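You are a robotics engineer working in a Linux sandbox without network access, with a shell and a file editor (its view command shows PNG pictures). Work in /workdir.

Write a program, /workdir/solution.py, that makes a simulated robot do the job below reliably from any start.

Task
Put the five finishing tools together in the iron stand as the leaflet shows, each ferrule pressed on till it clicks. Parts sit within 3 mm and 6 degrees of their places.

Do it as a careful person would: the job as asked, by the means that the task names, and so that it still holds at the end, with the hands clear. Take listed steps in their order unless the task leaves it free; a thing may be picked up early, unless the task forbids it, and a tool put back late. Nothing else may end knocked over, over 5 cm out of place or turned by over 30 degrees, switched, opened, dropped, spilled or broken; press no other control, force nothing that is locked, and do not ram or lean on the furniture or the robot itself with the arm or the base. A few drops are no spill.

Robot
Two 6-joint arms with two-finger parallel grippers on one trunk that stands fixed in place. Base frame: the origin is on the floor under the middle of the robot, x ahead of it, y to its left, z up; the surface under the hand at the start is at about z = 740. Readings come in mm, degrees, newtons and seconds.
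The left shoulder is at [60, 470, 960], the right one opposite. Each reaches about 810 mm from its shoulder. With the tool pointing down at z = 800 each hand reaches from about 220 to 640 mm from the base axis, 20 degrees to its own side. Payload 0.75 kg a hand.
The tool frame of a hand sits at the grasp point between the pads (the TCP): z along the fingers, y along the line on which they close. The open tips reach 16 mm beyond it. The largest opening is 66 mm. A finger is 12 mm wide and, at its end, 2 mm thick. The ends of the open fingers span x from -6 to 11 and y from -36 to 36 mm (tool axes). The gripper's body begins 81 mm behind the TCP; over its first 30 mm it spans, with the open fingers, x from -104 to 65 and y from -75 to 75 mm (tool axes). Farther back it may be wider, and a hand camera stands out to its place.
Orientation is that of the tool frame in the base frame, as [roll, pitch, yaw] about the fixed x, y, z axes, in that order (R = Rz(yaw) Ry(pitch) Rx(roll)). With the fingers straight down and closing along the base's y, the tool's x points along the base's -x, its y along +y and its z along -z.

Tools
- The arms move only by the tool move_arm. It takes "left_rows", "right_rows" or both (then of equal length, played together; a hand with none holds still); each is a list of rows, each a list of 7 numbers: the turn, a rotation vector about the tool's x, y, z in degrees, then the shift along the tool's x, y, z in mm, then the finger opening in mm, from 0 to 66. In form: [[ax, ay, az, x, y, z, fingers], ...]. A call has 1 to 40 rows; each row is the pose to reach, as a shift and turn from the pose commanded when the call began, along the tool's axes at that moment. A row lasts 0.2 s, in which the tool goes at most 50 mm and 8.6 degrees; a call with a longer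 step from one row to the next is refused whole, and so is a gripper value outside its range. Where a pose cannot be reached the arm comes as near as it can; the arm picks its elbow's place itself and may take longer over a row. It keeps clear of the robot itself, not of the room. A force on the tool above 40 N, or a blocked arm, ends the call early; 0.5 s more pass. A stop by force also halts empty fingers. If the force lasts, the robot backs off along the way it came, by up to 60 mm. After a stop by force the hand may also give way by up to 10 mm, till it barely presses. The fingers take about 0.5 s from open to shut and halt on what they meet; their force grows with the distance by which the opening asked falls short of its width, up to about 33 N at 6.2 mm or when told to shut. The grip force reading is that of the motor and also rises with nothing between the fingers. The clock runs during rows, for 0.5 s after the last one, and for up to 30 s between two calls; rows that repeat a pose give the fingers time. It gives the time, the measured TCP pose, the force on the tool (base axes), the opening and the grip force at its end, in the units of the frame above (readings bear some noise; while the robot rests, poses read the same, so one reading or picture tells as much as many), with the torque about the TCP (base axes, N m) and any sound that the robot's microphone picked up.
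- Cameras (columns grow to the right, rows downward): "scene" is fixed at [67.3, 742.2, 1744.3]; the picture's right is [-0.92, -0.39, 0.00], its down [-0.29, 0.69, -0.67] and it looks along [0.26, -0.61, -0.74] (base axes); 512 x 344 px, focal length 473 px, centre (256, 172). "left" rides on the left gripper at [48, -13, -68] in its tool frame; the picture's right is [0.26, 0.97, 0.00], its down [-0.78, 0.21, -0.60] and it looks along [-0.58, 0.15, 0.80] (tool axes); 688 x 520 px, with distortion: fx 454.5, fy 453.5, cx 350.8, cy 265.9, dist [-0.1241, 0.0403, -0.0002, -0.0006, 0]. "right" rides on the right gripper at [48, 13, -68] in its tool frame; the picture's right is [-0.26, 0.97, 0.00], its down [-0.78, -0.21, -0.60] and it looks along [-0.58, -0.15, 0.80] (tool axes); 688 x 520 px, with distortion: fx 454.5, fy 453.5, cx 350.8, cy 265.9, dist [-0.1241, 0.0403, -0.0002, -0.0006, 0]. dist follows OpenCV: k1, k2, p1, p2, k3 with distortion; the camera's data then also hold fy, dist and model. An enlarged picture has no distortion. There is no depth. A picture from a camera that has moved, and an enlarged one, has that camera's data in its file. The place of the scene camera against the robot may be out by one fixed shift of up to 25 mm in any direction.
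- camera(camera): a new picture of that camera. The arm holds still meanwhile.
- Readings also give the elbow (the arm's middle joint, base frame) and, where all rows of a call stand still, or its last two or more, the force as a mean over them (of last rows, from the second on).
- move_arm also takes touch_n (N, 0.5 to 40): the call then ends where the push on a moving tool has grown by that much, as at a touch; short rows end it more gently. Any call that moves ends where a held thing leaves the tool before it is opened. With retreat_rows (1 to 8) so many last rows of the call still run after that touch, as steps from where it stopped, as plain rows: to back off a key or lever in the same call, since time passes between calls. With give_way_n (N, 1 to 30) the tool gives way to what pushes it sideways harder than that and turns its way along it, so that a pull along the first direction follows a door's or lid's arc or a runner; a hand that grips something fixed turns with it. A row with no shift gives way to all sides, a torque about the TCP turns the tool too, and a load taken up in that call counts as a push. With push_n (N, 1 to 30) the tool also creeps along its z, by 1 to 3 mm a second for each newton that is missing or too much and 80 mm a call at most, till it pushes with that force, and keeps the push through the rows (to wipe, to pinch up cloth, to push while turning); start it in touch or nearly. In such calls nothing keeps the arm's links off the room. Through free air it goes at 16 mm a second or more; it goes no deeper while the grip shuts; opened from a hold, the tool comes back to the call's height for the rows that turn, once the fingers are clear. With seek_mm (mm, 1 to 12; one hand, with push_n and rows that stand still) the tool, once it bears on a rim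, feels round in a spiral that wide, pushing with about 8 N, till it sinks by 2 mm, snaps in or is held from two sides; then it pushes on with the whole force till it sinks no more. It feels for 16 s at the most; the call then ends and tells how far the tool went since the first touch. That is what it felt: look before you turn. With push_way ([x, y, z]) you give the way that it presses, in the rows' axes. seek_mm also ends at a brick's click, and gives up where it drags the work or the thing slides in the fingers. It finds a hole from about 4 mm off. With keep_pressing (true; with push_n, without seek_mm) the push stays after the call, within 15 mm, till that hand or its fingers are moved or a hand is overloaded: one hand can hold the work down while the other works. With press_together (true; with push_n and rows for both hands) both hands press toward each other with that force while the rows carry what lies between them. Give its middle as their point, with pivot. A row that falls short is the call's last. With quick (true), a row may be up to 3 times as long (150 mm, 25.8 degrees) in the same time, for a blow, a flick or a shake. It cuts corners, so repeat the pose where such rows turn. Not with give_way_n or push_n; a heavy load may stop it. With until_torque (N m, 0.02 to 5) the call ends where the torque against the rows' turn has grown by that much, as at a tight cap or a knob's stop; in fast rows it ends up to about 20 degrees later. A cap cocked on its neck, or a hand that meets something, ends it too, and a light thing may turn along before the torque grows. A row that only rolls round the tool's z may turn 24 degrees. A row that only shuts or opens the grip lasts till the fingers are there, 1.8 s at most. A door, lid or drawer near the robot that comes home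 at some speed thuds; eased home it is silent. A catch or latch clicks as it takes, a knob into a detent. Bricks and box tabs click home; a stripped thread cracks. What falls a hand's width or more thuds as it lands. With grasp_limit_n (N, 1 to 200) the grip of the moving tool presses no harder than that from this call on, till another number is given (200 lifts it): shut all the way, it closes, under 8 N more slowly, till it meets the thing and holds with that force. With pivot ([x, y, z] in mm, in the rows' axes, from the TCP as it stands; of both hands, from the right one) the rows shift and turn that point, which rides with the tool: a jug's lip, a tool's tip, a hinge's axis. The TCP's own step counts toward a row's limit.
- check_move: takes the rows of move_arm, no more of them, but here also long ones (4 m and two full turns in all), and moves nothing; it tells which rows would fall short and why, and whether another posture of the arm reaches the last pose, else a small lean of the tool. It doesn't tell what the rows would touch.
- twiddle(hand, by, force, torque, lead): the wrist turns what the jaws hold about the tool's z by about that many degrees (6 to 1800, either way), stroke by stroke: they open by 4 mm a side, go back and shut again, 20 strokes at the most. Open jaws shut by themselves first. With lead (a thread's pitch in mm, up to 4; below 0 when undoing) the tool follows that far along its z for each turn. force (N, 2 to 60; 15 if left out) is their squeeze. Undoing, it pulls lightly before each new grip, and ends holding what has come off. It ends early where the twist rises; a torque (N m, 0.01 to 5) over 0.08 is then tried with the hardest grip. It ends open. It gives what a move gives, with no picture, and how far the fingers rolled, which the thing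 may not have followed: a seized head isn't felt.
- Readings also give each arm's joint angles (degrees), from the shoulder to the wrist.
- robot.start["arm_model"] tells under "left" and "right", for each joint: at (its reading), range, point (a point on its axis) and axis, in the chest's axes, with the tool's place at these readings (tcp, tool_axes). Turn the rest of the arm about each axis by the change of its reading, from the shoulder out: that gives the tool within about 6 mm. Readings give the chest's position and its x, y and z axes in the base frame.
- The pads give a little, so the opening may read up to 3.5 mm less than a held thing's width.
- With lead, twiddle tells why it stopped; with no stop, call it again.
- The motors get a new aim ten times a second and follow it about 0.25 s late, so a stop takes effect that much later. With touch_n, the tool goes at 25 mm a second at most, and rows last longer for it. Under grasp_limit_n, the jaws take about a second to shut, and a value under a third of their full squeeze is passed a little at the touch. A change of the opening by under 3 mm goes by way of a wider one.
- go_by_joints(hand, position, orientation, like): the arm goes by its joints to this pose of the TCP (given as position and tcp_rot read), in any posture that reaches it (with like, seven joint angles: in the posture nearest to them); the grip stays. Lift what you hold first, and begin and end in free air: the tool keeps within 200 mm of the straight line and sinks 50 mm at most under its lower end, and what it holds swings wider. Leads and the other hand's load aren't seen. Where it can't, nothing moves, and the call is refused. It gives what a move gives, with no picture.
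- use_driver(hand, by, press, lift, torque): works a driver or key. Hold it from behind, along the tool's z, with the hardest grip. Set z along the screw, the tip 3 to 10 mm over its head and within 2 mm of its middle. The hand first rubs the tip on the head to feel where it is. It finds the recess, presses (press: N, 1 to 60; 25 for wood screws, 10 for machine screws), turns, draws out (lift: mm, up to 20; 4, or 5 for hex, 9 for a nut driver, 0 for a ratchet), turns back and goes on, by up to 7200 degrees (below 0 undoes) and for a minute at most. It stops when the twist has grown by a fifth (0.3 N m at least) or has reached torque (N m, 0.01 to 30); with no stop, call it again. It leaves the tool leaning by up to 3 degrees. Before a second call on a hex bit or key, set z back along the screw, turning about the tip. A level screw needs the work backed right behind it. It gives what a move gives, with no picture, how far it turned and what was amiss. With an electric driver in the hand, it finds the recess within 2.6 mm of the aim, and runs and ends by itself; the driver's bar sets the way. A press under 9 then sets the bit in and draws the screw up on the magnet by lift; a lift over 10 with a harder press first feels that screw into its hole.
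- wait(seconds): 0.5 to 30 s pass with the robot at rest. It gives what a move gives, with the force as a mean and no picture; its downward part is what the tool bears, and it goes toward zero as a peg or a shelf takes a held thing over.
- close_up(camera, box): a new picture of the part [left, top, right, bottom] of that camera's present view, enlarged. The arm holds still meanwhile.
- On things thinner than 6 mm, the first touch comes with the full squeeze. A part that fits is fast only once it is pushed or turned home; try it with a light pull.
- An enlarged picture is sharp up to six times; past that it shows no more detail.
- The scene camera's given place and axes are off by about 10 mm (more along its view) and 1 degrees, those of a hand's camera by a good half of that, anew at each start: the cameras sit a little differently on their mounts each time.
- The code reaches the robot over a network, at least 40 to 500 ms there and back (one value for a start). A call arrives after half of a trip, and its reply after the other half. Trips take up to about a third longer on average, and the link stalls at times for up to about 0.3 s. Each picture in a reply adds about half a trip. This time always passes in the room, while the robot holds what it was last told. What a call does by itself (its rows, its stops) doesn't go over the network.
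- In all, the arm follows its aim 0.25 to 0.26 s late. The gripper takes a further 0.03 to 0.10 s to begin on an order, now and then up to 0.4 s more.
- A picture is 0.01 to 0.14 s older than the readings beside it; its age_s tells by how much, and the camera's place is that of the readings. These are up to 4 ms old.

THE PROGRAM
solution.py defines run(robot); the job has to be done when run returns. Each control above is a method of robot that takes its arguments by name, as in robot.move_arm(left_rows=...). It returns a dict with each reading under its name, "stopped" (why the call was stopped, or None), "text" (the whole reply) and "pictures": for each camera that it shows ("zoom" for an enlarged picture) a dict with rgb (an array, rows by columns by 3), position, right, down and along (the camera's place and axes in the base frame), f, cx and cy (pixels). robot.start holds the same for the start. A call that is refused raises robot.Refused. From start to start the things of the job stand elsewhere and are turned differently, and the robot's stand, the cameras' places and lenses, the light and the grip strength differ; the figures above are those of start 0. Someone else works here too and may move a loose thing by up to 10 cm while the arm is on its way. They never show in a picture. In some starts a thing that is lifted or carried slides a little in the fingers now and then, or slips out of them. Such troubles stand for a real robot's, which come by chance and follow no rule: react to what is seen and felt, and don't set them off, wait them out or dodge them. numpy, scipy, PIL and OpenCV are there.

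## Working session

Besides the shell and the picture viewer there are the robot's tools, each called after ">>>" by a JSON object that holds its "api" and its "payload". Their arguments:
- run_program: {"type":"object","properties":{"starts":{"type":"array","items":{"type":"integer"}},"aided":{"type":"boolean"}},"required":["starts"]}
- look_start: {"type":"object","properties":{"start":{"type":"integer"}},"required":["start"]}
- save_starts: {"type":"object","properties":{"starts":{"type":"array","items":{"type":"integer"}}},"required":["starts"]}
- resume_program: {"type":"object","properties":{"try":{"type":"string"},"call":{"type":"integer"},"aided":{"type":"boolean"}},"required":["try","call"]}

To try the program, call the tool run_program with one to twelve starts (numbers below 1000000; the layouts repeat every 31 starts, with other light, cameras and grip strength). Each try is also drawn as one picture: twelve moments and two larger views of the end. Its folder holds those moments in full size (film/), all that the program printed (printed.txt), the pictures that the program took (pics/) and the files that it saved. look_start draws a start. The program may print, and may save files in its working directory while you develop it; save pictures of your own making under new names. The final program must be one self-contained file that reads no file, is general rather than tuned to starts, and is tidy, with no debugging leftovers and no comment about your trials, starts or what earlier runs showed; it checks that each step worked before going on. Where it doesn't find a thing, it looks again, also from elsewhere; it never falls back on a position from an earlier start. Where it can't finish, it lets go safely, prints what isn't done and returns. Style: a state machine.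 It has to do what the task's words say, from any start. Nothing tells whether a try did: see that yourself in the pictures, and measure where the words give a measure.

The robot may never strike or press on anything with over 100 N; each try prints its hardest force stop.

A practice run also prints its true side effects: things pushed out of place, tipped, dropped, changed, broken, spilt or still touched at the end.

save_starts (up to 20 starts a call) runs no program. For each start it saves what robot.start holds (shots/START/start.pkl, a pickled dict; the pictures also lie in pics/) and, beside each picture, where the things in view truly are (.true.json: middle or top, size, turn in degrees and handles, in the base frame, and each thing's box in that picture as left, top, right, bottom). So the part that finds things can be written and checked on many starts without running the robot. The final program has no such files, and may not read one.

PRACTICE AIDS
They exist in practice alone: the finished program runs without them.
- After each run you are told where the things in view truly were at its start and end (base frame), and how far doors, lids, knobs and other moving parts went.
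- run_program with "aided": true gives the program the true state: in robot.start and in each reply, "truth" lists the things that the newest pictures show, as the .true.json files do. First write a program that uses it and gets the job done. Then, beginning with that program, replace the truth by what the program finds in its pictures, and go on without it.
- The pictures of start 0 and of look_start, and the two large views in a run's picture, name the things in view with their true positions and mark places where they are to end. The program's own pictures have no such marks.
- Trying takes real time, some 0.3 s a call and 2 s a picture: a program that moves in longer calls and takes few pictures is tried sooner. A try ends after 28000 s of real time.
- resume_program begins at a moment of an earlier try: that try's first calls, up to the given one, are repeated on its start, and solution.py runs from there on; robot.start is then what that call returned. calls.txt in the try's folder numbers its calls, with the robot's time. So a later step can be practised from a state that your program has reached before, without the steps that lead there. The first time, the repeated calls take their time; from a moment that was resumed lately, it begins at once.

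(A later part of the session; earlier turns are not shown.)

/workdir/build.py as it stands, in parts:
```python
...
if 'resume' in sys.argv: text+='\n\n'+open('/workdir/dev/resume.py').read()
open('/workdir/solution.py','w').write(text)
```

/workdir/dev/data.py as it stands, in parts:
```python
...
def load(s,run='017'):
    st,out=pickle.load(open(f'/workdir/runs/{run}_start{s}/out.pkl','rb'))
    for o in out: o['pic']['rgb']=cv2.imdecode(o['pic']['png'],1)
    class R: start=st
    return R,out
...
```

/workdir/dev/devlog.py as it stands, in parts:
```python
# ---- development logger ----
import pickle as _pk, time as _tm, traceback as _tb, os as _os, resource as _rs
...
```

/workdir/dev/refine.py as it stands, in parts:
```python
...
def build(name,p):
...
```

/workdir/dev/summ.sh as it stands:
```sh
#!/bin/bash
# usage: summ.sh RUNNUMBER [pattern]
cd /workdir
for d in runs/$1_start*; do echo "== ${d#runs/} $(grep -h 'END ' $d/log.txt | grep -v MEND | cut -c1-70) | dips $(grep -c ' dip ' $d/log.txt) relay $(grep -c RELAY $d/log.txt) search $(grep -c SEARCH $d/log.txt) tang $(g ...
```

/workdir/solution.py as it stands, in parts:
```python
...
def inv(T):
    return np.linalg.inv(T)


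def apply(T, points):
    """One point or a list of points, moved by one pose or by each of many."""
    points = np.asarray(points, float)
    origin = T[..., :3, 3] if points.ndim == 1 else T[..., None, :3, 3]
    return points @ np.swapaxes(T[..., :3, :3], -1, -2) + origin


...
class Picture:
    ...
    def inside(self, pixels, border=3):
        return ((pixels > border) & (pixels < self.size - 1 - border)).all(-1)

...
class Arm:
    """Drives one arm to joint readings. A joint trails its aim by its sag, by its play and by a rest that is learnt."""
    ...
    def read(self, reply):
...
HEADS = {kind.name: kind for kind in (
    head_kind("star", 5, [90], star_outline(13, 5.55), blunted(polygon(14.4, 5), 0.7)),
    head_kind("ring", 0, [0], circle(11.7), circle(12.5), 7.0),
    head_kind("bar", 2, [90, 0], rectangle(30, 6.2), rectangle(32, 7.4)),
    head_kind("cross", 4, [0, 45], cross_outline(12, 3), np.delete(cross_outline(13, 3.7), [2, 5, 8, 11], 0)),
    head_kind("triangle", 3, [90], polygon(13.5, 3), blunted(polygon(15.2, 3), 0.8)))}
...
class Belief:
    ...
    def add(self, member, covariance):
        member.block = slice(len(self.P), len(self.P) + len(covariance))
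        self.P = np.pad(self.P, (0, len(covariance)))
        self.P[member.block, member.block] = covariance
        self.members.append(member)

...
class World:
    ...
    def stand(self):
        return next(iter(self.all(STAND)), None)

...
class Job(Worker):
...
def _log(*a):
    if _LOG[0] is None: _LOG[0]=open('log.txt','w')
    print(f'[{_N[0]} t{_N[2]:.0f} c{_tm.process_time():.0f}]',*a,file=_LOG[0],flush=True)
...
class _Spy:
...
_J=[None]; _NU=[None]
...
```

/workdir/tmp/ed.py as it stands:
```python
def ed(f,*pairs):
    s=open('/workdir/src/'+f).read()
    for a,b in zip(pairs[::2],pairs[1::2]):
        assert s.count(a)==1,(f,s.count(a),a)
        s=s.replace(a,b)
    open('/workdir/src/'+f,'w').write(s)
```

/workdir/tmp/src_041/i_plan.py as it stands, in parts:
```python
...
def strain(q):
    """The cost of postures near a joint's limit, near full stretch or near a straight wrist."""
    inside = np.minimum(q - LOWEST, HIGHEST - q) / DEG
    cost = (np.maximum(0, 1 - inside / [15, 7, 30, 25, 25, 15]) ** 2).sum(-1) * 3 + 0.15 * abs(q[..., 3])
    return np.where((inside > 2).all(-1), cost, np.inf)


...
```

```bash
cd /workdir && python - <<'E'
import sys; sys.path.insert(0,'tmp')
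from ed import ed
ed('i_plan.py','''    cost = (np.maximum(0, 1 - inside / [15, 7, 30, 25, 25, 15]) ** 2).sum(-1) * 3 + 0.15 * abs(q[..., 3])
''','''    cost = (np.maximum(0, 1 - inside / [15, 7, 30, 25, 25, 15]) ** 2).sum(-1) * 3 + 0.15 * abs(q[..., 3])
    cost += 0.6 * np.maximum(0, 10 - inside[..., 2])        # an elbow that is all but straight follows its aim badly
''')
E
cat > dev/inject.py <<'E'
# ---- practice only: lets go of each head once on its way to the stand, and logs where things truly are ----
_dropped=set(); _armed=[False]; _seen={}
_rng=[None]
_fit0=Job.fit
def _fit(j):
    if _rng[0] is None: _rng[0]=np.random.default_rng(int(abs(sum(j.robot.start['left_position']))*10)+int(open('/workdir/tmp/SEED').read()))
    _armed[0]=j.part.kind.name in HEADS and j.part.kind.name not in _dropped and len(_dropped)<5
    try: return _fit0(j)
    finally: _armed[0]=False
_fit.__name__='fit'; Job.fit=_fit
_send0=Arm.send
def _send(h,aims,opening=None):
    if _armed[0] and h.load and len(aims)<40 and len(aims)>4:
        _armed[0]=False; _dropped.add(h.load.kind.name)
        k=int(np.ceil(len(aims)*_rng[0].uniform(0.5,0.97)))
        _send0(h,list(aims[:k])+[aims[k-1]])
        T=_J[0].world.stand.pose
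        _log('INJECT',h.load.kind.name,k,len(aims),'at',h.load.middle,'stand frame',apply(inv(T),h.load.middle))
        _send0(h,[h.aim]*3,34); _send0(h,[h.aim]*2,0)
        return False
    return _send0(h,aims,opening)
Arm.send=_send
_get0=_Spy.__getattr__
def _get(s,n):
    f=_get0(s,n)
    def g(**k):
        r=f(**k)
        if n in('camera','close_up') and r.get('truth'):
            _pk.dump((_N[0],_N[1]+1,r['truth']),open('truth.pkl','ab'))
        return r
    return g
_Spy.__getattr__=_get
E
echo 0 > tmp/SEED
python - <<'E'
s=open('/workdir/build.py').read()
if 'inject' not in s:
    s=s.replace("open('/workdir/solution.py'","if 'inject' in sys.argv: text+='\\n\\n'+open('/workdir/dev/inject.py').read()\nopen('/workdir/solution.py'")
    open('/workdir/build.py','w').write(s)
E
cat build.py; python build.py dev inject; python -c "import ast;ast.parse(open('/workdir/solution.py').read())"; ls shots/0/pics | head; head -c 900 shots/0/pics/*scene.true.json; cat tmp/CAP; awk 'length>120' src/*.py
```

```text
# python build.py [dev]: concatenates src/*.py into solution.py; dev adds the logger
import glob,sys
text='\n\n'.join(open(f).read() for f in sorted(glob.glob('/workdir/src/*.py')))
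if 'dev' in sys.argv: text+='\n\n'+open('/workdir/dev/devlog.py').read()
if 'resume' in sys.argv: text+='\n\n'+open('/workdir/dev/resume.py').read()
if 'inject' in sys.argv: text+='\n\n'+open('/workdir/dev/inject.py').read()
open('/workdir/solution.py','w').write(text)
000_left.json
000_left.png
000_left.true.json
000_right.json
000_right.png
000_right.true.json
000_scene.json
000_scene.png
000_scene.true.json
{"time_s": 0.0, "things": [{"name": "iron tool stand", "centre": [510.0, 30.0, 757.0], "size": [250.0, 48.0, 34.0], "yaw": -90.0, "tilt": 0, "foot_top_z": [740.0, 774.0], "box": [175, 143, 230, 219]}, {"name": "red handle", "centre": [580.0, 164.0, 785.0], "size": [24.0, 24.0, 90.0], "yaw": -111.0, "tilt": 0, "foot_top_z": [740.0, 830.0], "box": [151, 186, 164, 213]}, {"name": "star head", "centre": [327.0, -52.0, 749.0], "size": [27.0, 26.0, 51.0], "yaw": -35.0, "tilt": 79, "foot_top_z": [731.0, 767.0], "box": [274, 176, 283, 185]}, {"name": "yellow handle", "centre": [334.0, -1.0, 785.0], "size": [24.0, 24.0, 90.0], "yaw": -89.0, "tilt": 0, "foot_top_z": [740.0, 830.0], "box": [265, 171, 275, 198]}, {"name": "ring head", "centre": [419.0, 197.0, 748.0], "size": [25.0, 25.0, 51.0], "yaw": 107.0, "tilt": 78, "foot_top_z": [728.0, 768.0], "box": [197, 232, 218, 243]}, {"name": "green hand75
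```

>>> {"api": "run_program", "payload": {"starts": [160,161,162,163,164,165,166,167,168,169], "aided": true}}

```text
start 160: the program ran to its end; ended at 1248 s after 809 calls; force stops 0; side effects: none; picture: runs/042_start160/film.png
truly, at the start (base frame, mm): iron tool stand middle [492.0, 26.0, 757.0], turned 96.0 degrees; red handle middle [548.0, 265.0, 785.0], turned -134.0 degrees; star head middle [323.0, -197.0, 749.0], turned 152.0 degrees; yellow handle middle [493.0, 185.0, 785.0], turned -120.0 degrees; ring head middle [353.0, -259.0, 748.0], turned 85.0 degrees; green handle middle [278.0, 45.0, 785.0], turned 107.0 degrees; bar head middle [379.0, -21.0, 746.0], turned -41.0 degrees; blue handle middle [413.0, 248.0, 785.0], turned 37.0 degrees; cross head middle [410.0, -97.0, 748.0], turned -17.0 degrees; white handle middle [420.0, 97.0, 785.0], turned 98.0 degrees; triangle head middle [555.0, -111.0, 750.0], turned -164.0 degrees; ferrule middle [579.0, 88.0, 747.0], turned 15.0 degrees; ferrule middle [629.0, 328.0, 747.0], turned -50.0 degrees; ferrule middle [427.0, 141.0, 747.0], turned 168.0 degrees; ferrule middle [321.0, -29.0, 747.0], turned -123.0 degrees; ferrule middle [338.0, 81.0, 747.0], turned -29.0 degrees
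truly, at the end (base frame, mm): iron tool stand middle [492.0, 26.0, 757.0], turned 96.0 degrees; red handle middle [504.0, -74.0, 795.0], turned -61.0 degrees; star head middle [504.0, -108.0, 747.0], turned 103.0 degrees; yellow handle middle [498.0, -24.0, 795.0], turned -140.0 degrees; ring head middle [602.0, -16.0, 748.0], turned 108.0 degrees; green handle middle [493.0, 26.0, 795.0], turned 121.0 degrees; bar head middle [493.0, 26.0, 845.0], turned 98.0 degrees; blue handle middle [487.0, 75.0, 795.0], turned 4.0 degrees; cross head middle [410.0, -97.0, 748.0], turned -17.0 degrees; white handle middle [481.0, 125.0, 795.0], turned -164.0 degrees; triangle head middle [555.0, -111.0, 750.0], turned -164.0 degrees; ferrule middle [498.0, -24.0, 833.0], turned 20.0 degrees; ferrule middle [493.0, 26.0, 833.0], turned -96.0 degrees; ferrule middle [504.0, -73.0, 833.0], turned 60.0 degrees; ferrule middle [481.0, 125.0, 833.0], turned -91.0 degrees; ferrule middle [487.0, 75.0, 833.0], turned 7.0 degrees
Not done: the yellow tool's ring, the blue tool's cross, the white tool's triangle

start 161: the program ran to its end; ended at 1992 s after 974 calls; force stops 0; side effects: none; picture: runs/042_start161/film.png
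truly, at the start (base frame, mm): iron tool stand middle [560.0, 180.0, 757.0], turned -90.0 degrees; red handle middle [539.0, 375.0, 785.0], turned 41.0 degrees; star head middle [617.0, -65.0, 749.0], turned -88.0 degrees; yellow handle middle [457.0, 211.0, 785.0], turned 30.0 degrees; ring head middle [478.0, -86.0, 748.0], turned -93.0 degrees; green handle middle [599.0, 399.0, 785.0], turned -17.0 degrees; bar head middle [372.0, -88.0, 746.0], turned -166.0 degrees; blue handle middle [632.0, 181.0, 785.0], turned 174.0 degrees; cross head middle [587.0, 26.0, 748.0], turned 35.0 degrees; white handle middle [632.0, 134.0, 785.0], turned -174.0 degrees; triangle head middle [413.0, 303.0, 750.0], turned 83.0 degrees; ferrule middle [634.0, 350.0, 747.0], turned 31.0 degrees; ferrule middle [382.0, 169.0, 747.0], turned 30.0 degrees; ferrule middle [501.0, 68.0, 747.0], turned -88.0 degrees; ferrule middle [619.0, -142.0, 747.0], turned -41.0 degrees; head block middle [550.0, -20.0, 754.0], turned -90.0 degrees
truly, at the end (base frame, mm): iron tool stand middle [560.0, 180.0, 757.0], turned -90.0 degrees; red handle middle [560.0, 280.0, 795.0], turned 169.0 degrees; star head middle [559.0, 281.0, 845.0], turned 53.0 degrees; yellow handle middle [560.0, 230.0, 795.0], turned 86.0 degrees; ring head middle [560.0, 230.0, 845.0], turned -62.0 degrees; green handle middle [560.0, 180.0, 795.0], turned -101.0 degrees; bar head middle [592.0, 151.0, 764.0], turned -58.0 degrees; blue handle middle [560.0, 130.0, 795.0], turned -129.0 degrees; cross head middle [312.0, 162.0, 748.0], turned -18.0 degrees; white handle middle [559.0, 80.0, 795.0], turned -145.0 degrees; triangle head middle [413.0, 303.0, 750.0], turned 83.0 degrees; ferrule middle [560.0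, 130.0, 833.0], turned 15.0 degrees; ferrule middle [560.0, 180.0, 833.0], turned -55.0 degrees; ferrule middle [560.0, 280.0, 833.0], turned -56.0 degrees; ferrule middle [560.0, 230.0, 833.0], turned -44.0 degrees; ferrule middle [559.0, 80.0, 833.0], turned 18.0 degrees
truly, parts that move: brown mailer left wall top turns from 90 (shut) to 0 (open) degrees: -0 at the start, -0 to -0 on the way, -0 at the end; brown mailer left outer wall turns from 90 (shut) to 0 (open) degrees: -0 at the start, -0 to -0 on the way, -0 at the end; brown mailer left inner wall turns from 90 (shut) to 0 (open) degrees: -0 at the start, -0 to -0 on the way, -0 at the end
Not done: the green tool's bar, the blue tool's cross, the white tool's triangle

start 162: the program ran to its end; ended at 1005 s after 678 calls; force stops 0; side effects: none; picture: runs/042_start162/film.png
truly, at the start (base frame, mm): iron tool stand middle [510.0, 30.0, 757.0], turned -90.0 degrees; red handle middle [573.0, 50.0, 785.0], turned 13.0 degrees; star head middle [437.0, -13.0, 749.0], turned -32.0 degrees; yellow handle middle [423.0, 55.0, 785.0], turned -66.0 degrees; ring head middle [281.0, 75.0, 748.0], turned -143.0 degrees; green handle middle [422.0, 264.0, 785.0], turned 164.0 degrees; bar head middle [293.0, -132.0, 750.0], turned -171.0 degrees; blue handle middle [454.0, 135.0, 785.0], turned -172.0 degrees; cross head middle [353.0, -56.0, 748.0], turned -81.0 degrees; white handle middle [318.0, 236.0, 785.0], turned 111.0 degrees; triangle head middle [519.0, -243.0, 750.0], turned -48.0 degrees; ferrule middle [534.0, 245.0, 747.0], turned -146.0 degrees; ferrule middle [297.0, -164.0, 747.0], turned 108.0 degrees; ferrule middle [558.0, 188.0, 747.0], turned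 -151.0 degrees; ferrule middle [332.0, 90.0, 747.0], turned -115.0 degrees; ferrule middle [582.0, 143.0, 747.0], turned -82.0 degrees
truly, at the end (base frame, mm): iron tool stand middle [510.0, 30.0, 757.0], turned -90.0 degrees; red handle middle [510.0, 130.0, 795.0], turned -47.0 degrees; star head middle [609.0, -6.0, 748.0], turned 165.0 degrees; yellow handle middle [510.0, 80.0, 795.0], turned -55.0 degrees; ring head middle [510.0, 79.0, 845.0], turned -38.0 degrees; green handle middle [510.0, 31.0, 795.0], turned 146.0 degrees; bar head middle [614.0, 83.0, 746.0], turned -18.0 degrees; blue handle middle [510.0, -20.0, 795.0], turned -135.0 degrees; cross head middle [353.0, -56.0, 748.0], turned -81.0 degrees; white handle middle [510.0, -70.0, 795.0], turned -116.0 degrees; triangle head middle [519.0, -243.0, 750.0], turned -48.0 degrees; ferrule middle [510.0, 130.0, 833.0], turned 140.0 degrees; ferrule middle [510.0, -70.0, 833.0], turned 16.0 degrees; ferrule middle [510.0, 80.0, 833.0], turned -99.0 degrees; ferrule middle [510.0, -20.0, 833.0], turned -76.0 degrees; ferrule middle [510.0, 31.0, 833.0], turned -135.0 degrees
Not done: the red tool's star, the green tool's bar, the blue tool's cross, the white tool's triangle

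start 163: the program ran to its end; ended at 1563 s after 958 calls; force stops 0; side effects: none; picture: runs/042_start163/film.png
truly, at the start (base frame, mm): iron tool stand middle [487.0, -7.0, 757.0], turned -92.0 degrees; red handle middle [352.0, -44.0, 785.0], turned 115.0 degrees; star head middle [313.0, -191.0, 749.0], turned 66.0 degrees; yellow handle middle [520.0, 196.0, 785.0], turned -77.0 degrees; ring head middle [570.0, -19.0, 748.0], turned -5.0 degrees; green handle middle [607.0, 334.0, 785.0], turned 21.0 degrees; bar head middle [593.0, -229.0, 746.0], turned 62.0 degrees; blue handle middle [361.0, 12.0, 785.0], turned 83.0 degrees; cross head middle [272.0, -29.0, 748.0], turned 111.0 degrees; white handle middle [419.0, 144.0, 785.0], turned 136.0 degrees; triangle head middle [414.0, -72.0, 750.0], turned -40.0 degrees; ferrule middle [425.0, 263.0, 747.0], turned -98.0 degrees; ferrule middle [284.0, 174.0, 747.0], turned 18.0 degrees; ferrule middle [316.0, 128.0, 747.0], turned -67.0 degrees; ferrule middle [406.0, -241.0, 747.0], turned -47.0 degrees; ferrule middle [368.0, 114.0, 747.0], turned 35.0 degrees
truly, at the end (base frame, mm): iron tool stand middle [487.0, -7.0, 757.0], turned -92.0 degrees; red handle middle [490.0, 93.0, 795.0], turned 121.0 degrees; star head middle [491.0, 91.0, 845.0], turned -164.0 degrees; yellow handle middle [488.0, 43.0, 795.0], turned -136.0 degrees; ring head middle [489.0, 43.0, 845.0], turned -110.0 degrees; green handle middle [487.0, -7.0, 795.0], turned -31.0 degrees; bar head middle [487.0, -7.0, 845.0], turned -94.0 degrees; blue handle middle [484.0, -57.0, 795.0], turned 94.0 degrees; cross head middle [485.0, -57.0, 845.0], turned 178.0 degrees; white handle middle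 [483.0, -107.0, 795.0], turned -147.0 degrees; triangle head middle [486.0, -107.0, 845.0], turned -92.0 degrees; ferrule middle [490.0, 93.0, 833.0], turned -93.0 degrees; ferrule middle [483.0, -107.0, 833.0], turned -118.0 degrees; ferrule middle [484.0, -57.0, 833.0], turned -39.0 degrees; ferrule middle [487.0, -7.0, 833.0], turned 79.0 degrees; ferrule middle [488.0, 43.0, 833.0], turned 47.0 degrees

start 164: the program ran to its end; ended at 1068 s after 698 calls; force stops 0; side effects: none; picture: runs/042_start164/film.png
truly, at the start (base frame, mm): iron tool stand middle [510.0, 30.0, 757.0], turned -90.0 degrees; red handle middle [560.0, 185.0, 785.0], turned -78.0 degrees; star head middle [433.0, -50.0, 749.0], turned 21.0 degrees; yellow handle middle [454.0, 212.0, 785.0], turned 75.0 degrees; ring head middle [527.0, -266.0, 748.0], turned 41.0 degrees; green handle middle [513.0, 239.0, 785.0], turned -95.0 degrees; bar head middle [414.0, 31.0, 746.0], turned -174.0 degrees; blue handle middle [413.0, 292.0, 785.0], turned -2.0 degrees; cross head middle [576.0, -23.0, 748.0], turned 136.0 degrees; white handle middle [357.0, 186.0, 785.0], turned 4.0 degrees; triangle head middle [372.0, -61.0, 750.0], turned -72.0 degrees; ferrule middle [272.0, 147.0, 747.0], turned -9.0 degrees; ferrule middle [404.0, 112.0, 747.0], turned 64.0 degrees; ferrule middle [578.0, 61.0, 747.0], turned 103.0 degrees; ferrule middle [635.0, -270.0, 747.0], turned 143.0 degrees; ferrule middle [366.0, 29.0, 747.0], turned -106.0 degrees
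truly, at the end (base frame, mm): iron tool stand middle [510.0, 30.0, 757.0], turned -90.0 degrees; red handle middle [511.0, 130.0, 795.0], turned -78.0 degrees; star head middle [511.0, 129.0, 845.0], turned -160.0 degrees; yellow handle middle [510.0, 80.0, 795.0], turned 13.0 degrees; ring head middle [610.0, -8.0, 748.0], turned -126.0 degrees; green handle middle [510.0, 30.0, 795.0], turned -152.0 degrees; bar head middle [510.0, 30.0, 845.0], turned -90.0 degrees; blue handle middle [510.0, -20.0, 795.0], turned -86.0 degrees; cross head middle [386.0, -15.0, 748.0], turned -144.0 degrees; white handle middle [510.0, -70.0, 795.0], turned 63.0 degrees; triangle head middle [372.0, -61.0, 750.0], turned -72.0 degrees; ferrule middle [510.0, -70.0, 833.0], turned 3.0 degrees; ferrule middle [510.0, 80.0, 833.0], turned 88.0 degrees; ferrule middle [511.0, 130.0, 833.0], turned 55.0 degrees; ferrule middle [510.0, -20.0, 833.0], turned -141.0 degrees; ferrule middle [510.0, 30.0, 833.0], turned -134.0 degrees
Not done: the yellow tool's ring, the blue tool's cross, the white tool's triangle

start 165: the program ran to its end; ended at 1191 s after 730 calls; force stops 0; side effects: none; picture: runs/042_start165/film.png
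truly, at the start (base frame, mm): iron tool stand middle [560.0, 80.0, 757.0], turned -90.0 degrees; red handle middle [383.0, 174.0, 785.0], turned -113.0 degrees; star head middle [471.0, -45.0, 749.0], turned 95.0 degrees; yellow handle middle [629.0, 304.0, 785.0], turned -90.0 degrees; ring head middle [416.0, -39.0, 748.0], turned -157.0 degrees; green handle middle [309.0, 274.0, 785.0], turned -121.0 degrees; bar head middle [634.0, 98.0, 746.0], turned -78.0 degrees; blue handle middle [410.0, 381.0, 785.0], turned -139.0 degrees; cross head middle [503.0, -191.0, 748.0], turned 127.0 degrees; white handle middle [437.0, 94.0, 785.0], turned 60.0 degrees; triangle head middle [600.0, -163.0, 750.0], turned -103.0 degrees; ferrule middle [488.0, 157.0, 747.0], turned 98.0 degrees; ferrule middle [473.0, 38.0, 747.0], turned 34.0 degrees; ferrule middle [445.0, 180.0, 747.0], turned -12.0 degrees; ferrule middle [590.0, 311.0, 747.0], turned -67.0 degrees; ferrule middle [323.0, -80.0, 747.0], turned 156.0 degrees
truly, at the end (base frame, mm): iron tool stand middle [560.0, 80.0, 757.0], turned -90.0 degrees; red handle middle [560.0, 180.0, 795.0], turned -112.0 degrees; star head middle [561.0, 181.0, 845.0], turned -18.0 degrees; yellow handle middle [560.0, 130.0, 795.0], turned -57.0 degrees; ring head middle [572.0, 157.0, 799.0], turned -147.0 degrees; green handle middle [560.0, 80.0, 795.0], turned -25.0 degrees; bar head middle [630.0, 13.0, 747.0], turned -70.0 degrees; blue handle middle [560.0, 30.0, 795.0], turned 128.0 degrees; cross head middle [503.0, -191.0, 748.0], turned 127.0 degrees; white handle middle [560.0, -20.0, 795.0], turned 59.0 degrees; triangle head middle [336.0, 6.0, 750.0], turned -143.0 degrees; ferrule middle [560.0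, 80.0, 833.0], turned 129.0 degrees; ferrule middle [560.0, 30.0, 833.0], turned 51.0 degrees; ferrule middle [560.0, 180.0, 833.0], turned -11.0 degrees; ferrule middle [560.0, -20.0, 833.0], turned -21.0 degrees; ferrule middle [560.0, 130.0, 833.0], turned -126.0 degrees
truly, parts that move: brown mailer front wall turns from 90 (shut) to 0 (open) degrees: 0 at the start, 0 to 0 on the way, 0 at the end; brown mailer left inner wall turns from 90 (shut) to 0 (open) degrees: -0 at the start, -0 to -0 on the way, -0 at the end
Not done: the yellow tool's ring, the green tool's bar, the blue tool's cross, the white tool's triangle

start 166: the program ran to its end; ended at 1707 s after 864 calls; force stops 0; side effects: none; picture: runs/042_start166/film.png
truly, at the start (base frame, mm): iron tool stand middle [513.0, 241.0, 757.0], turned 175.0 degrees; red handle middle [601.0, 308.0, 785.0], turned 103.0 degrees; star head middle [561.0, -186.0, 749.0], turned -102.0 degrees; yellow handle middle [382.0, 163.0, 785.0], turned 112.0 degrees; ring head middle [544.0, -134.0, 748.0], turned 85.0 degrees; green handle middle [522.0, 178.0, 785.0], turned -179.0 degrees; bar head middle [395.0, -48.0, 746.0], turned 1.0 degrees; blue handle middle [379.0, 375.0, 785.0], turned -142.0 degrees; cross head middle [421.0, -161.0, 748.0], turned -169.0 degrees; white handle middle [453.0, 371.0, 785.0], turned 163.0 degrees; triangle head middle [506.0, 34.0, 750.0], turned -23.0 degrees; ferrule middle [592.0, 169.0, 747.0], turned -95.0 degrees; ferrule middle [548.0, 133.0, 747.0], turned 75.0 degrees; ferrule middle [502.0, 307.0, 747.0], turned 89.0 degrees; ferrule middle [597.0, 105.0, 747.0], turned -119.0 degrees; ferrule middle [500.0, 128.0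, 747.0], turned -164.0 degrees
truly, at the end (base frame, mm): iron tool stand middle [457.0, 275.0, 757.0], turned -177.0 degrees; red handle middle [556.0, 280.0, 795.0], turned 104.0 degrees; star head middle [556.0, 281.0, 845.0], turned -33.0 degrees; yellow handle middle [507.0, 278.0, 795.0], turned -9.0 degrees; ring head middle [506.0, 278.0, 845.0], turned 49.0 degrees; green handle middle [457.0, 275.0, 795.0], turned 57.0 degrees; bar head middle [460.0, 254.0, 781.0], turned -70.0 degrees; blue handle middle [406.0, 273.0, 795.0], turned 64.0 degrees; cross head middle [421.0, -161.0, 748.0], turned -169.0 degrees; white handle middle [356.0, 271.0, 795.0], turned 4.0 degrees; triangle head middle [506.0, 34.0, 750.0], turned -23.0 degrees; ferrule middle [406.0, 273.0, 833.0], turned -86.0 degrees; ferrule middle [507.0, 278.0, 833.0], turned -97.0 degrees; ferrule middle [356.0, 271.0, 833.0], turned -27.0 degrees; ferrule middle [457.0, 275.0, 833.0], turned 67.0 degrees; ferrule middle [556.0, 280.0, 833.0], turned 124.0 degrees
Not done: the green tool's bar, the blue tool's cross, the white tool's triangle

start 167: the program ran to its end; ended at 1463 s after 946 calls; force stops 0; side effects: none; picture: runs/042_start167/film.png
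truly, at the start (base frame, mm): iron tool stand middle [507.0, 39.0, 757.0], turned -90.0 degrees; red handle middle [412.0, 315.0, 785.0], turned 25.0 degrees; star head middle [375.0, 79.0, 749.0], turned -145.0 degrees; yellow handle middle [571.0, 253.0, 785.0], turned -61.0 degrees; ring head middle [351.0, -12.0, 748.0], turned -82.0 degrees; green handle middle [474.0, 256.0, 785.0], turned 163.0 degrees; bar head middle [516.0, -134.0, 746.0], turned -109.0 degrees; blue handle middle [574.0, 117.0, 785.0], turned -63.0 degrees; cross head middle [442.0, -204.0, 748.0], turned -75.0 degrees; white handle middle [657.0, 291.0, 785.0], turned 47.0 degrees; triangle head middle [482.0, -239.0, 750.0], turned 78.0 degrees; ferrule middle [452.0, 111.0, 747.0], turned 97.0 degrees; ferrule middle [360.0, -83.0, 747.0], turned 148.0 degrees; ferrule middle [516.0, 265.0, 747.0], turned -15.0 degrees; ferrule middle [433.0, 30.0, 747.0], turned 48.0 degrees; letter m type middle [435.0, 370.0, 752.0], turned -90.0 degrees
truly, at the end (base frame, mm): iron tool stand middle [507.0, 39.0, 757.0], turned -90.0 degrees; red handle middle [508.0, 139.0, 795.0], turned 17.0 degrees; star head middle [507.0, 140.0, 845.0], turned 53.0 degrees; yellow handle middle [508.0, 89.0, 795.0], turned -79.0 degrees; ring head middle [508.0, 89.0, 845.0], turned -116.0 degrees; green handle middle [507.0, 40.0, 795.0], turned 129.0 degrees; bar head middle [507.0, 40.0, 845.0], turned -90.0 degrees; blue handle middle [507.0, -10.0, 795.0], turned 19.0 degrees; cross head middle [507.0, -10.0, 845.0], turned 90.0 degrees; white handle middle [507.0, -61.0, 795.0], turned 18.0 degrees; triangle head middle [577.0, -4.0, 745.0], turned 116.0 degrees; ferrule middle [508.0, 139.0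, 833.0], turned 111.0 degrees; ferrule middle [507.0, -61.0, 833.0], turned -84.0 degrees; ferrule middle [508.0, 89.0, 833.0], turned -178.0 degrees; ferrule middle [507.0, -10.0, 833.0], turned 48.0 degrees; ferrule middle [507.0, 40.0, 833.0], turned 14.0 degrees
truly, parts that move: brown mailer left inner wall turns from 90 (shut) to 0 (open) degrees: -0 at the start, -0 to -0 on the way, -0 at the end; brown mailer left wall top turns from 90 (shut) to 0 (open) degrees: -0 at the start, -0 to -0 on the way, -0 at the end
Not done: the white tool's triangle

start 168: the program ran to its end; ended at 1072 s after 750 calls; force stops 0; side effects: none; picture: runs/042_start168/film.png
truly, at the start (base frame, mm): iron tool stand middle [560.0, 80.0, 757.0], turned -90.0 degrees; red handle middle [737.0, 371.0, 785.0], turned -18.0 degrees; star head middle [439.0, 142.0, 749.0], turned 2.0 degrees; ring head middle [486.0, -40.0, 748.0], turned -63.0 degrees; green handle middle [464.0, 70.0, 785.0], turned -79.0 degrees; bar head middle [338.0, -157.0, 746.0], turned -112.0 degrees; blue handle middle [640.0, 40.0, 785.0], turned 121.0 degrees; cross head middle [328.0, 21.0, 748.0], turned -107.0 degrees; white handle middle [646.0, 333.0, 785.0], turned 84.0 degrees; triangle head middle [410.0, -178.0, 750.0], turned -150.0 degrees; ferrule middle [490.0, 113.0, 747.0], turned -131.0 degrees; ferrule middle [413.0, -21.0, 747.0], turned 103.0 degrees; ferrule middle [447.0, 193.0, 747.0], turned -68.0 degrees; ferrule middle [630.0, 132.0, 747.0], turned 128.0 degrees; ferrule middle [507.0, 250.0, 747.0], turned 56.0 degrees; letter m type middle [485.0, 420.0, 752.0], turned -90.0 degrees
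truly, at the end (base frame, mm): iron tool stand middle [560.0, 80.0, 757.0], turned -90.0 degrees; red handle middle [560.0, 180.0, 795.0], turned 11.0 degrees; star head middle [561.0, 179.0, 845.0], turned -161.0 degrees; yellow handle middle [560.0, 130.0, 795.0], turned -180.0 degrees; ring head middle [663.0, 101.0, 748.0], turned -19.0 degrees; green handle middle [560.0, 80.0, 795.0], turned -48.0 degrees; bar head middle [560.0, 80.0, 845.0], turned 90.0 degrees; blue handle middle [560.0, 30.0, 795.0], turned 149.0 degrees; cross head middle [328.0, 21.0, 748.0], turned -107.0 degrees; white handle middle [560.0, -20.0, 795.0], turned 30.0 degrees; triangle head middle [410.0, -178.0, 750.0], turned -150.0 degrees; ferrule middle [560.0, 180.0, 833.0], turned -107.0 degrees; ferrule middle [560.0, 30.0, 833.0], turned 85.0 degrees; ferrule middle [560.0, 130.0, 833.0], turned -177.0 degrees; ferrule middle [560.0, 80.0, 833.0], turned 25.0 degrees; ferrule middle [560.0, -20.0, 833.0], turned 136.0 degrees
truly, parts that move: brown mailer left inner wall turns from 90 (shut) to 0 (open) degrees: -0 at the start, -0 to -0 on the way, -0 at the end; brown mailer left outer wall turns from 90 (shut) to 0 (open) degrees: -0 at the start, -0 to -0 on the way, -0 at the end; brown mailer left lid wing turns from 90 (shut) to 0 (open) degrees: 0 at the start, 0 to 0 on the way, 0 at the end
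Not done: the yellow tool's ring, the blue tool's cross, the white tool's triangle

start 169: the program ran to its end; ended at 1024 s after 663 calls; force stops 0; side effects: none; picture: runs/042_start169/film.png
truly, at the start (base frame, mm): iron tool stand middle [553.0, 86.0, 757.0], turned -87.0 degrees; red handle middle [474.0, 290.0, 785.0], turned 61.0 degrees; star head middle [402.0, 169.0, 749.0], turned -121.0 degrees; yellow handle middle [298.0, 255.0, 785.0], turned 41.0 degrees; ring head middle [687.0, -175.0, 748.0], turned 134.0 degrees; green handle middle [426.0, 303.0, 785.0], turned 137.0 degrees; bar head middle [390.0, -90.0, 746.0], turned -42.0 degrees; blue handle middle [458.0, 222.0, 785.0], turned 109.0 degrees; cross head middle [464.0, -66.0, 748.0], turned 104.0 degrees; white handle middle [344.0, 67.0, 785.0], turned 3.0 degrees; triangle head middle [442.0, 4.0, 750.0], turned -118.0 degrees; ferrule middle [365.0, -24.0, 747.0], turned -147.0 degrees; ferrule middle [590.0, 334.0, 747.0], turned -31.0 degrees; ferrule middle [577.0, 282.0, 747.0], turned 52.0 degrees; ferrule middle [570.0, -68.0, 747.0], turned 72.0 degrees; ferrule middle [409.0, -253.0, 747.0], turned 140.0 degrees
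truly, at the end (base frame, mm): iron tool stand middle [553.0, 86.0, 757.0], turned -87.0 degrees; red handle middle [549.0, 186.0, 795.0], turned 59.0 degrees; star head middle [549.0, 187.0, 845.0], turned -16.0 degrees; yellow handle middle [551.0, 136.0, 795.0], turned 14.0 degrees; ring head middle [550.0, 136.0, 845.0], turned -153.0 degrees; green handle middle [553.0, 86.0, 795.0], turned 103.0 degrees; bar head middle [610.0, 125.0, 765.0], turned -102.0 degrees; blue handle middle [555.0, 36.0, 795.0], turned 41.0 degrees; cross head middle [464.0, -66.0, 748.0], turned 104.0 degrees; white handle middle [558.0, -14.0, 795.0], turned -88.0 degrees; triangle head middle [442.0, 4.0, 750.0], turned -118.0 degrees; ferrule middle [549.0, 186.0, 833.0], turned -168.0 degrees; ferrule middle [551.0, 136.0, 833.0], turned -45.0 degrees; ferrule middle [555.0, 36.0, 833.0], turned -98.0 degrees; ferrule middle [558.0, -14.0, 833.0], turned 38.0 degrees; ferrule middle [553.0, 86.0, 833.0], turned -134.0 degrees
Not done: the green tool's bar, the blue tool's cross, the white tool's triangle
```

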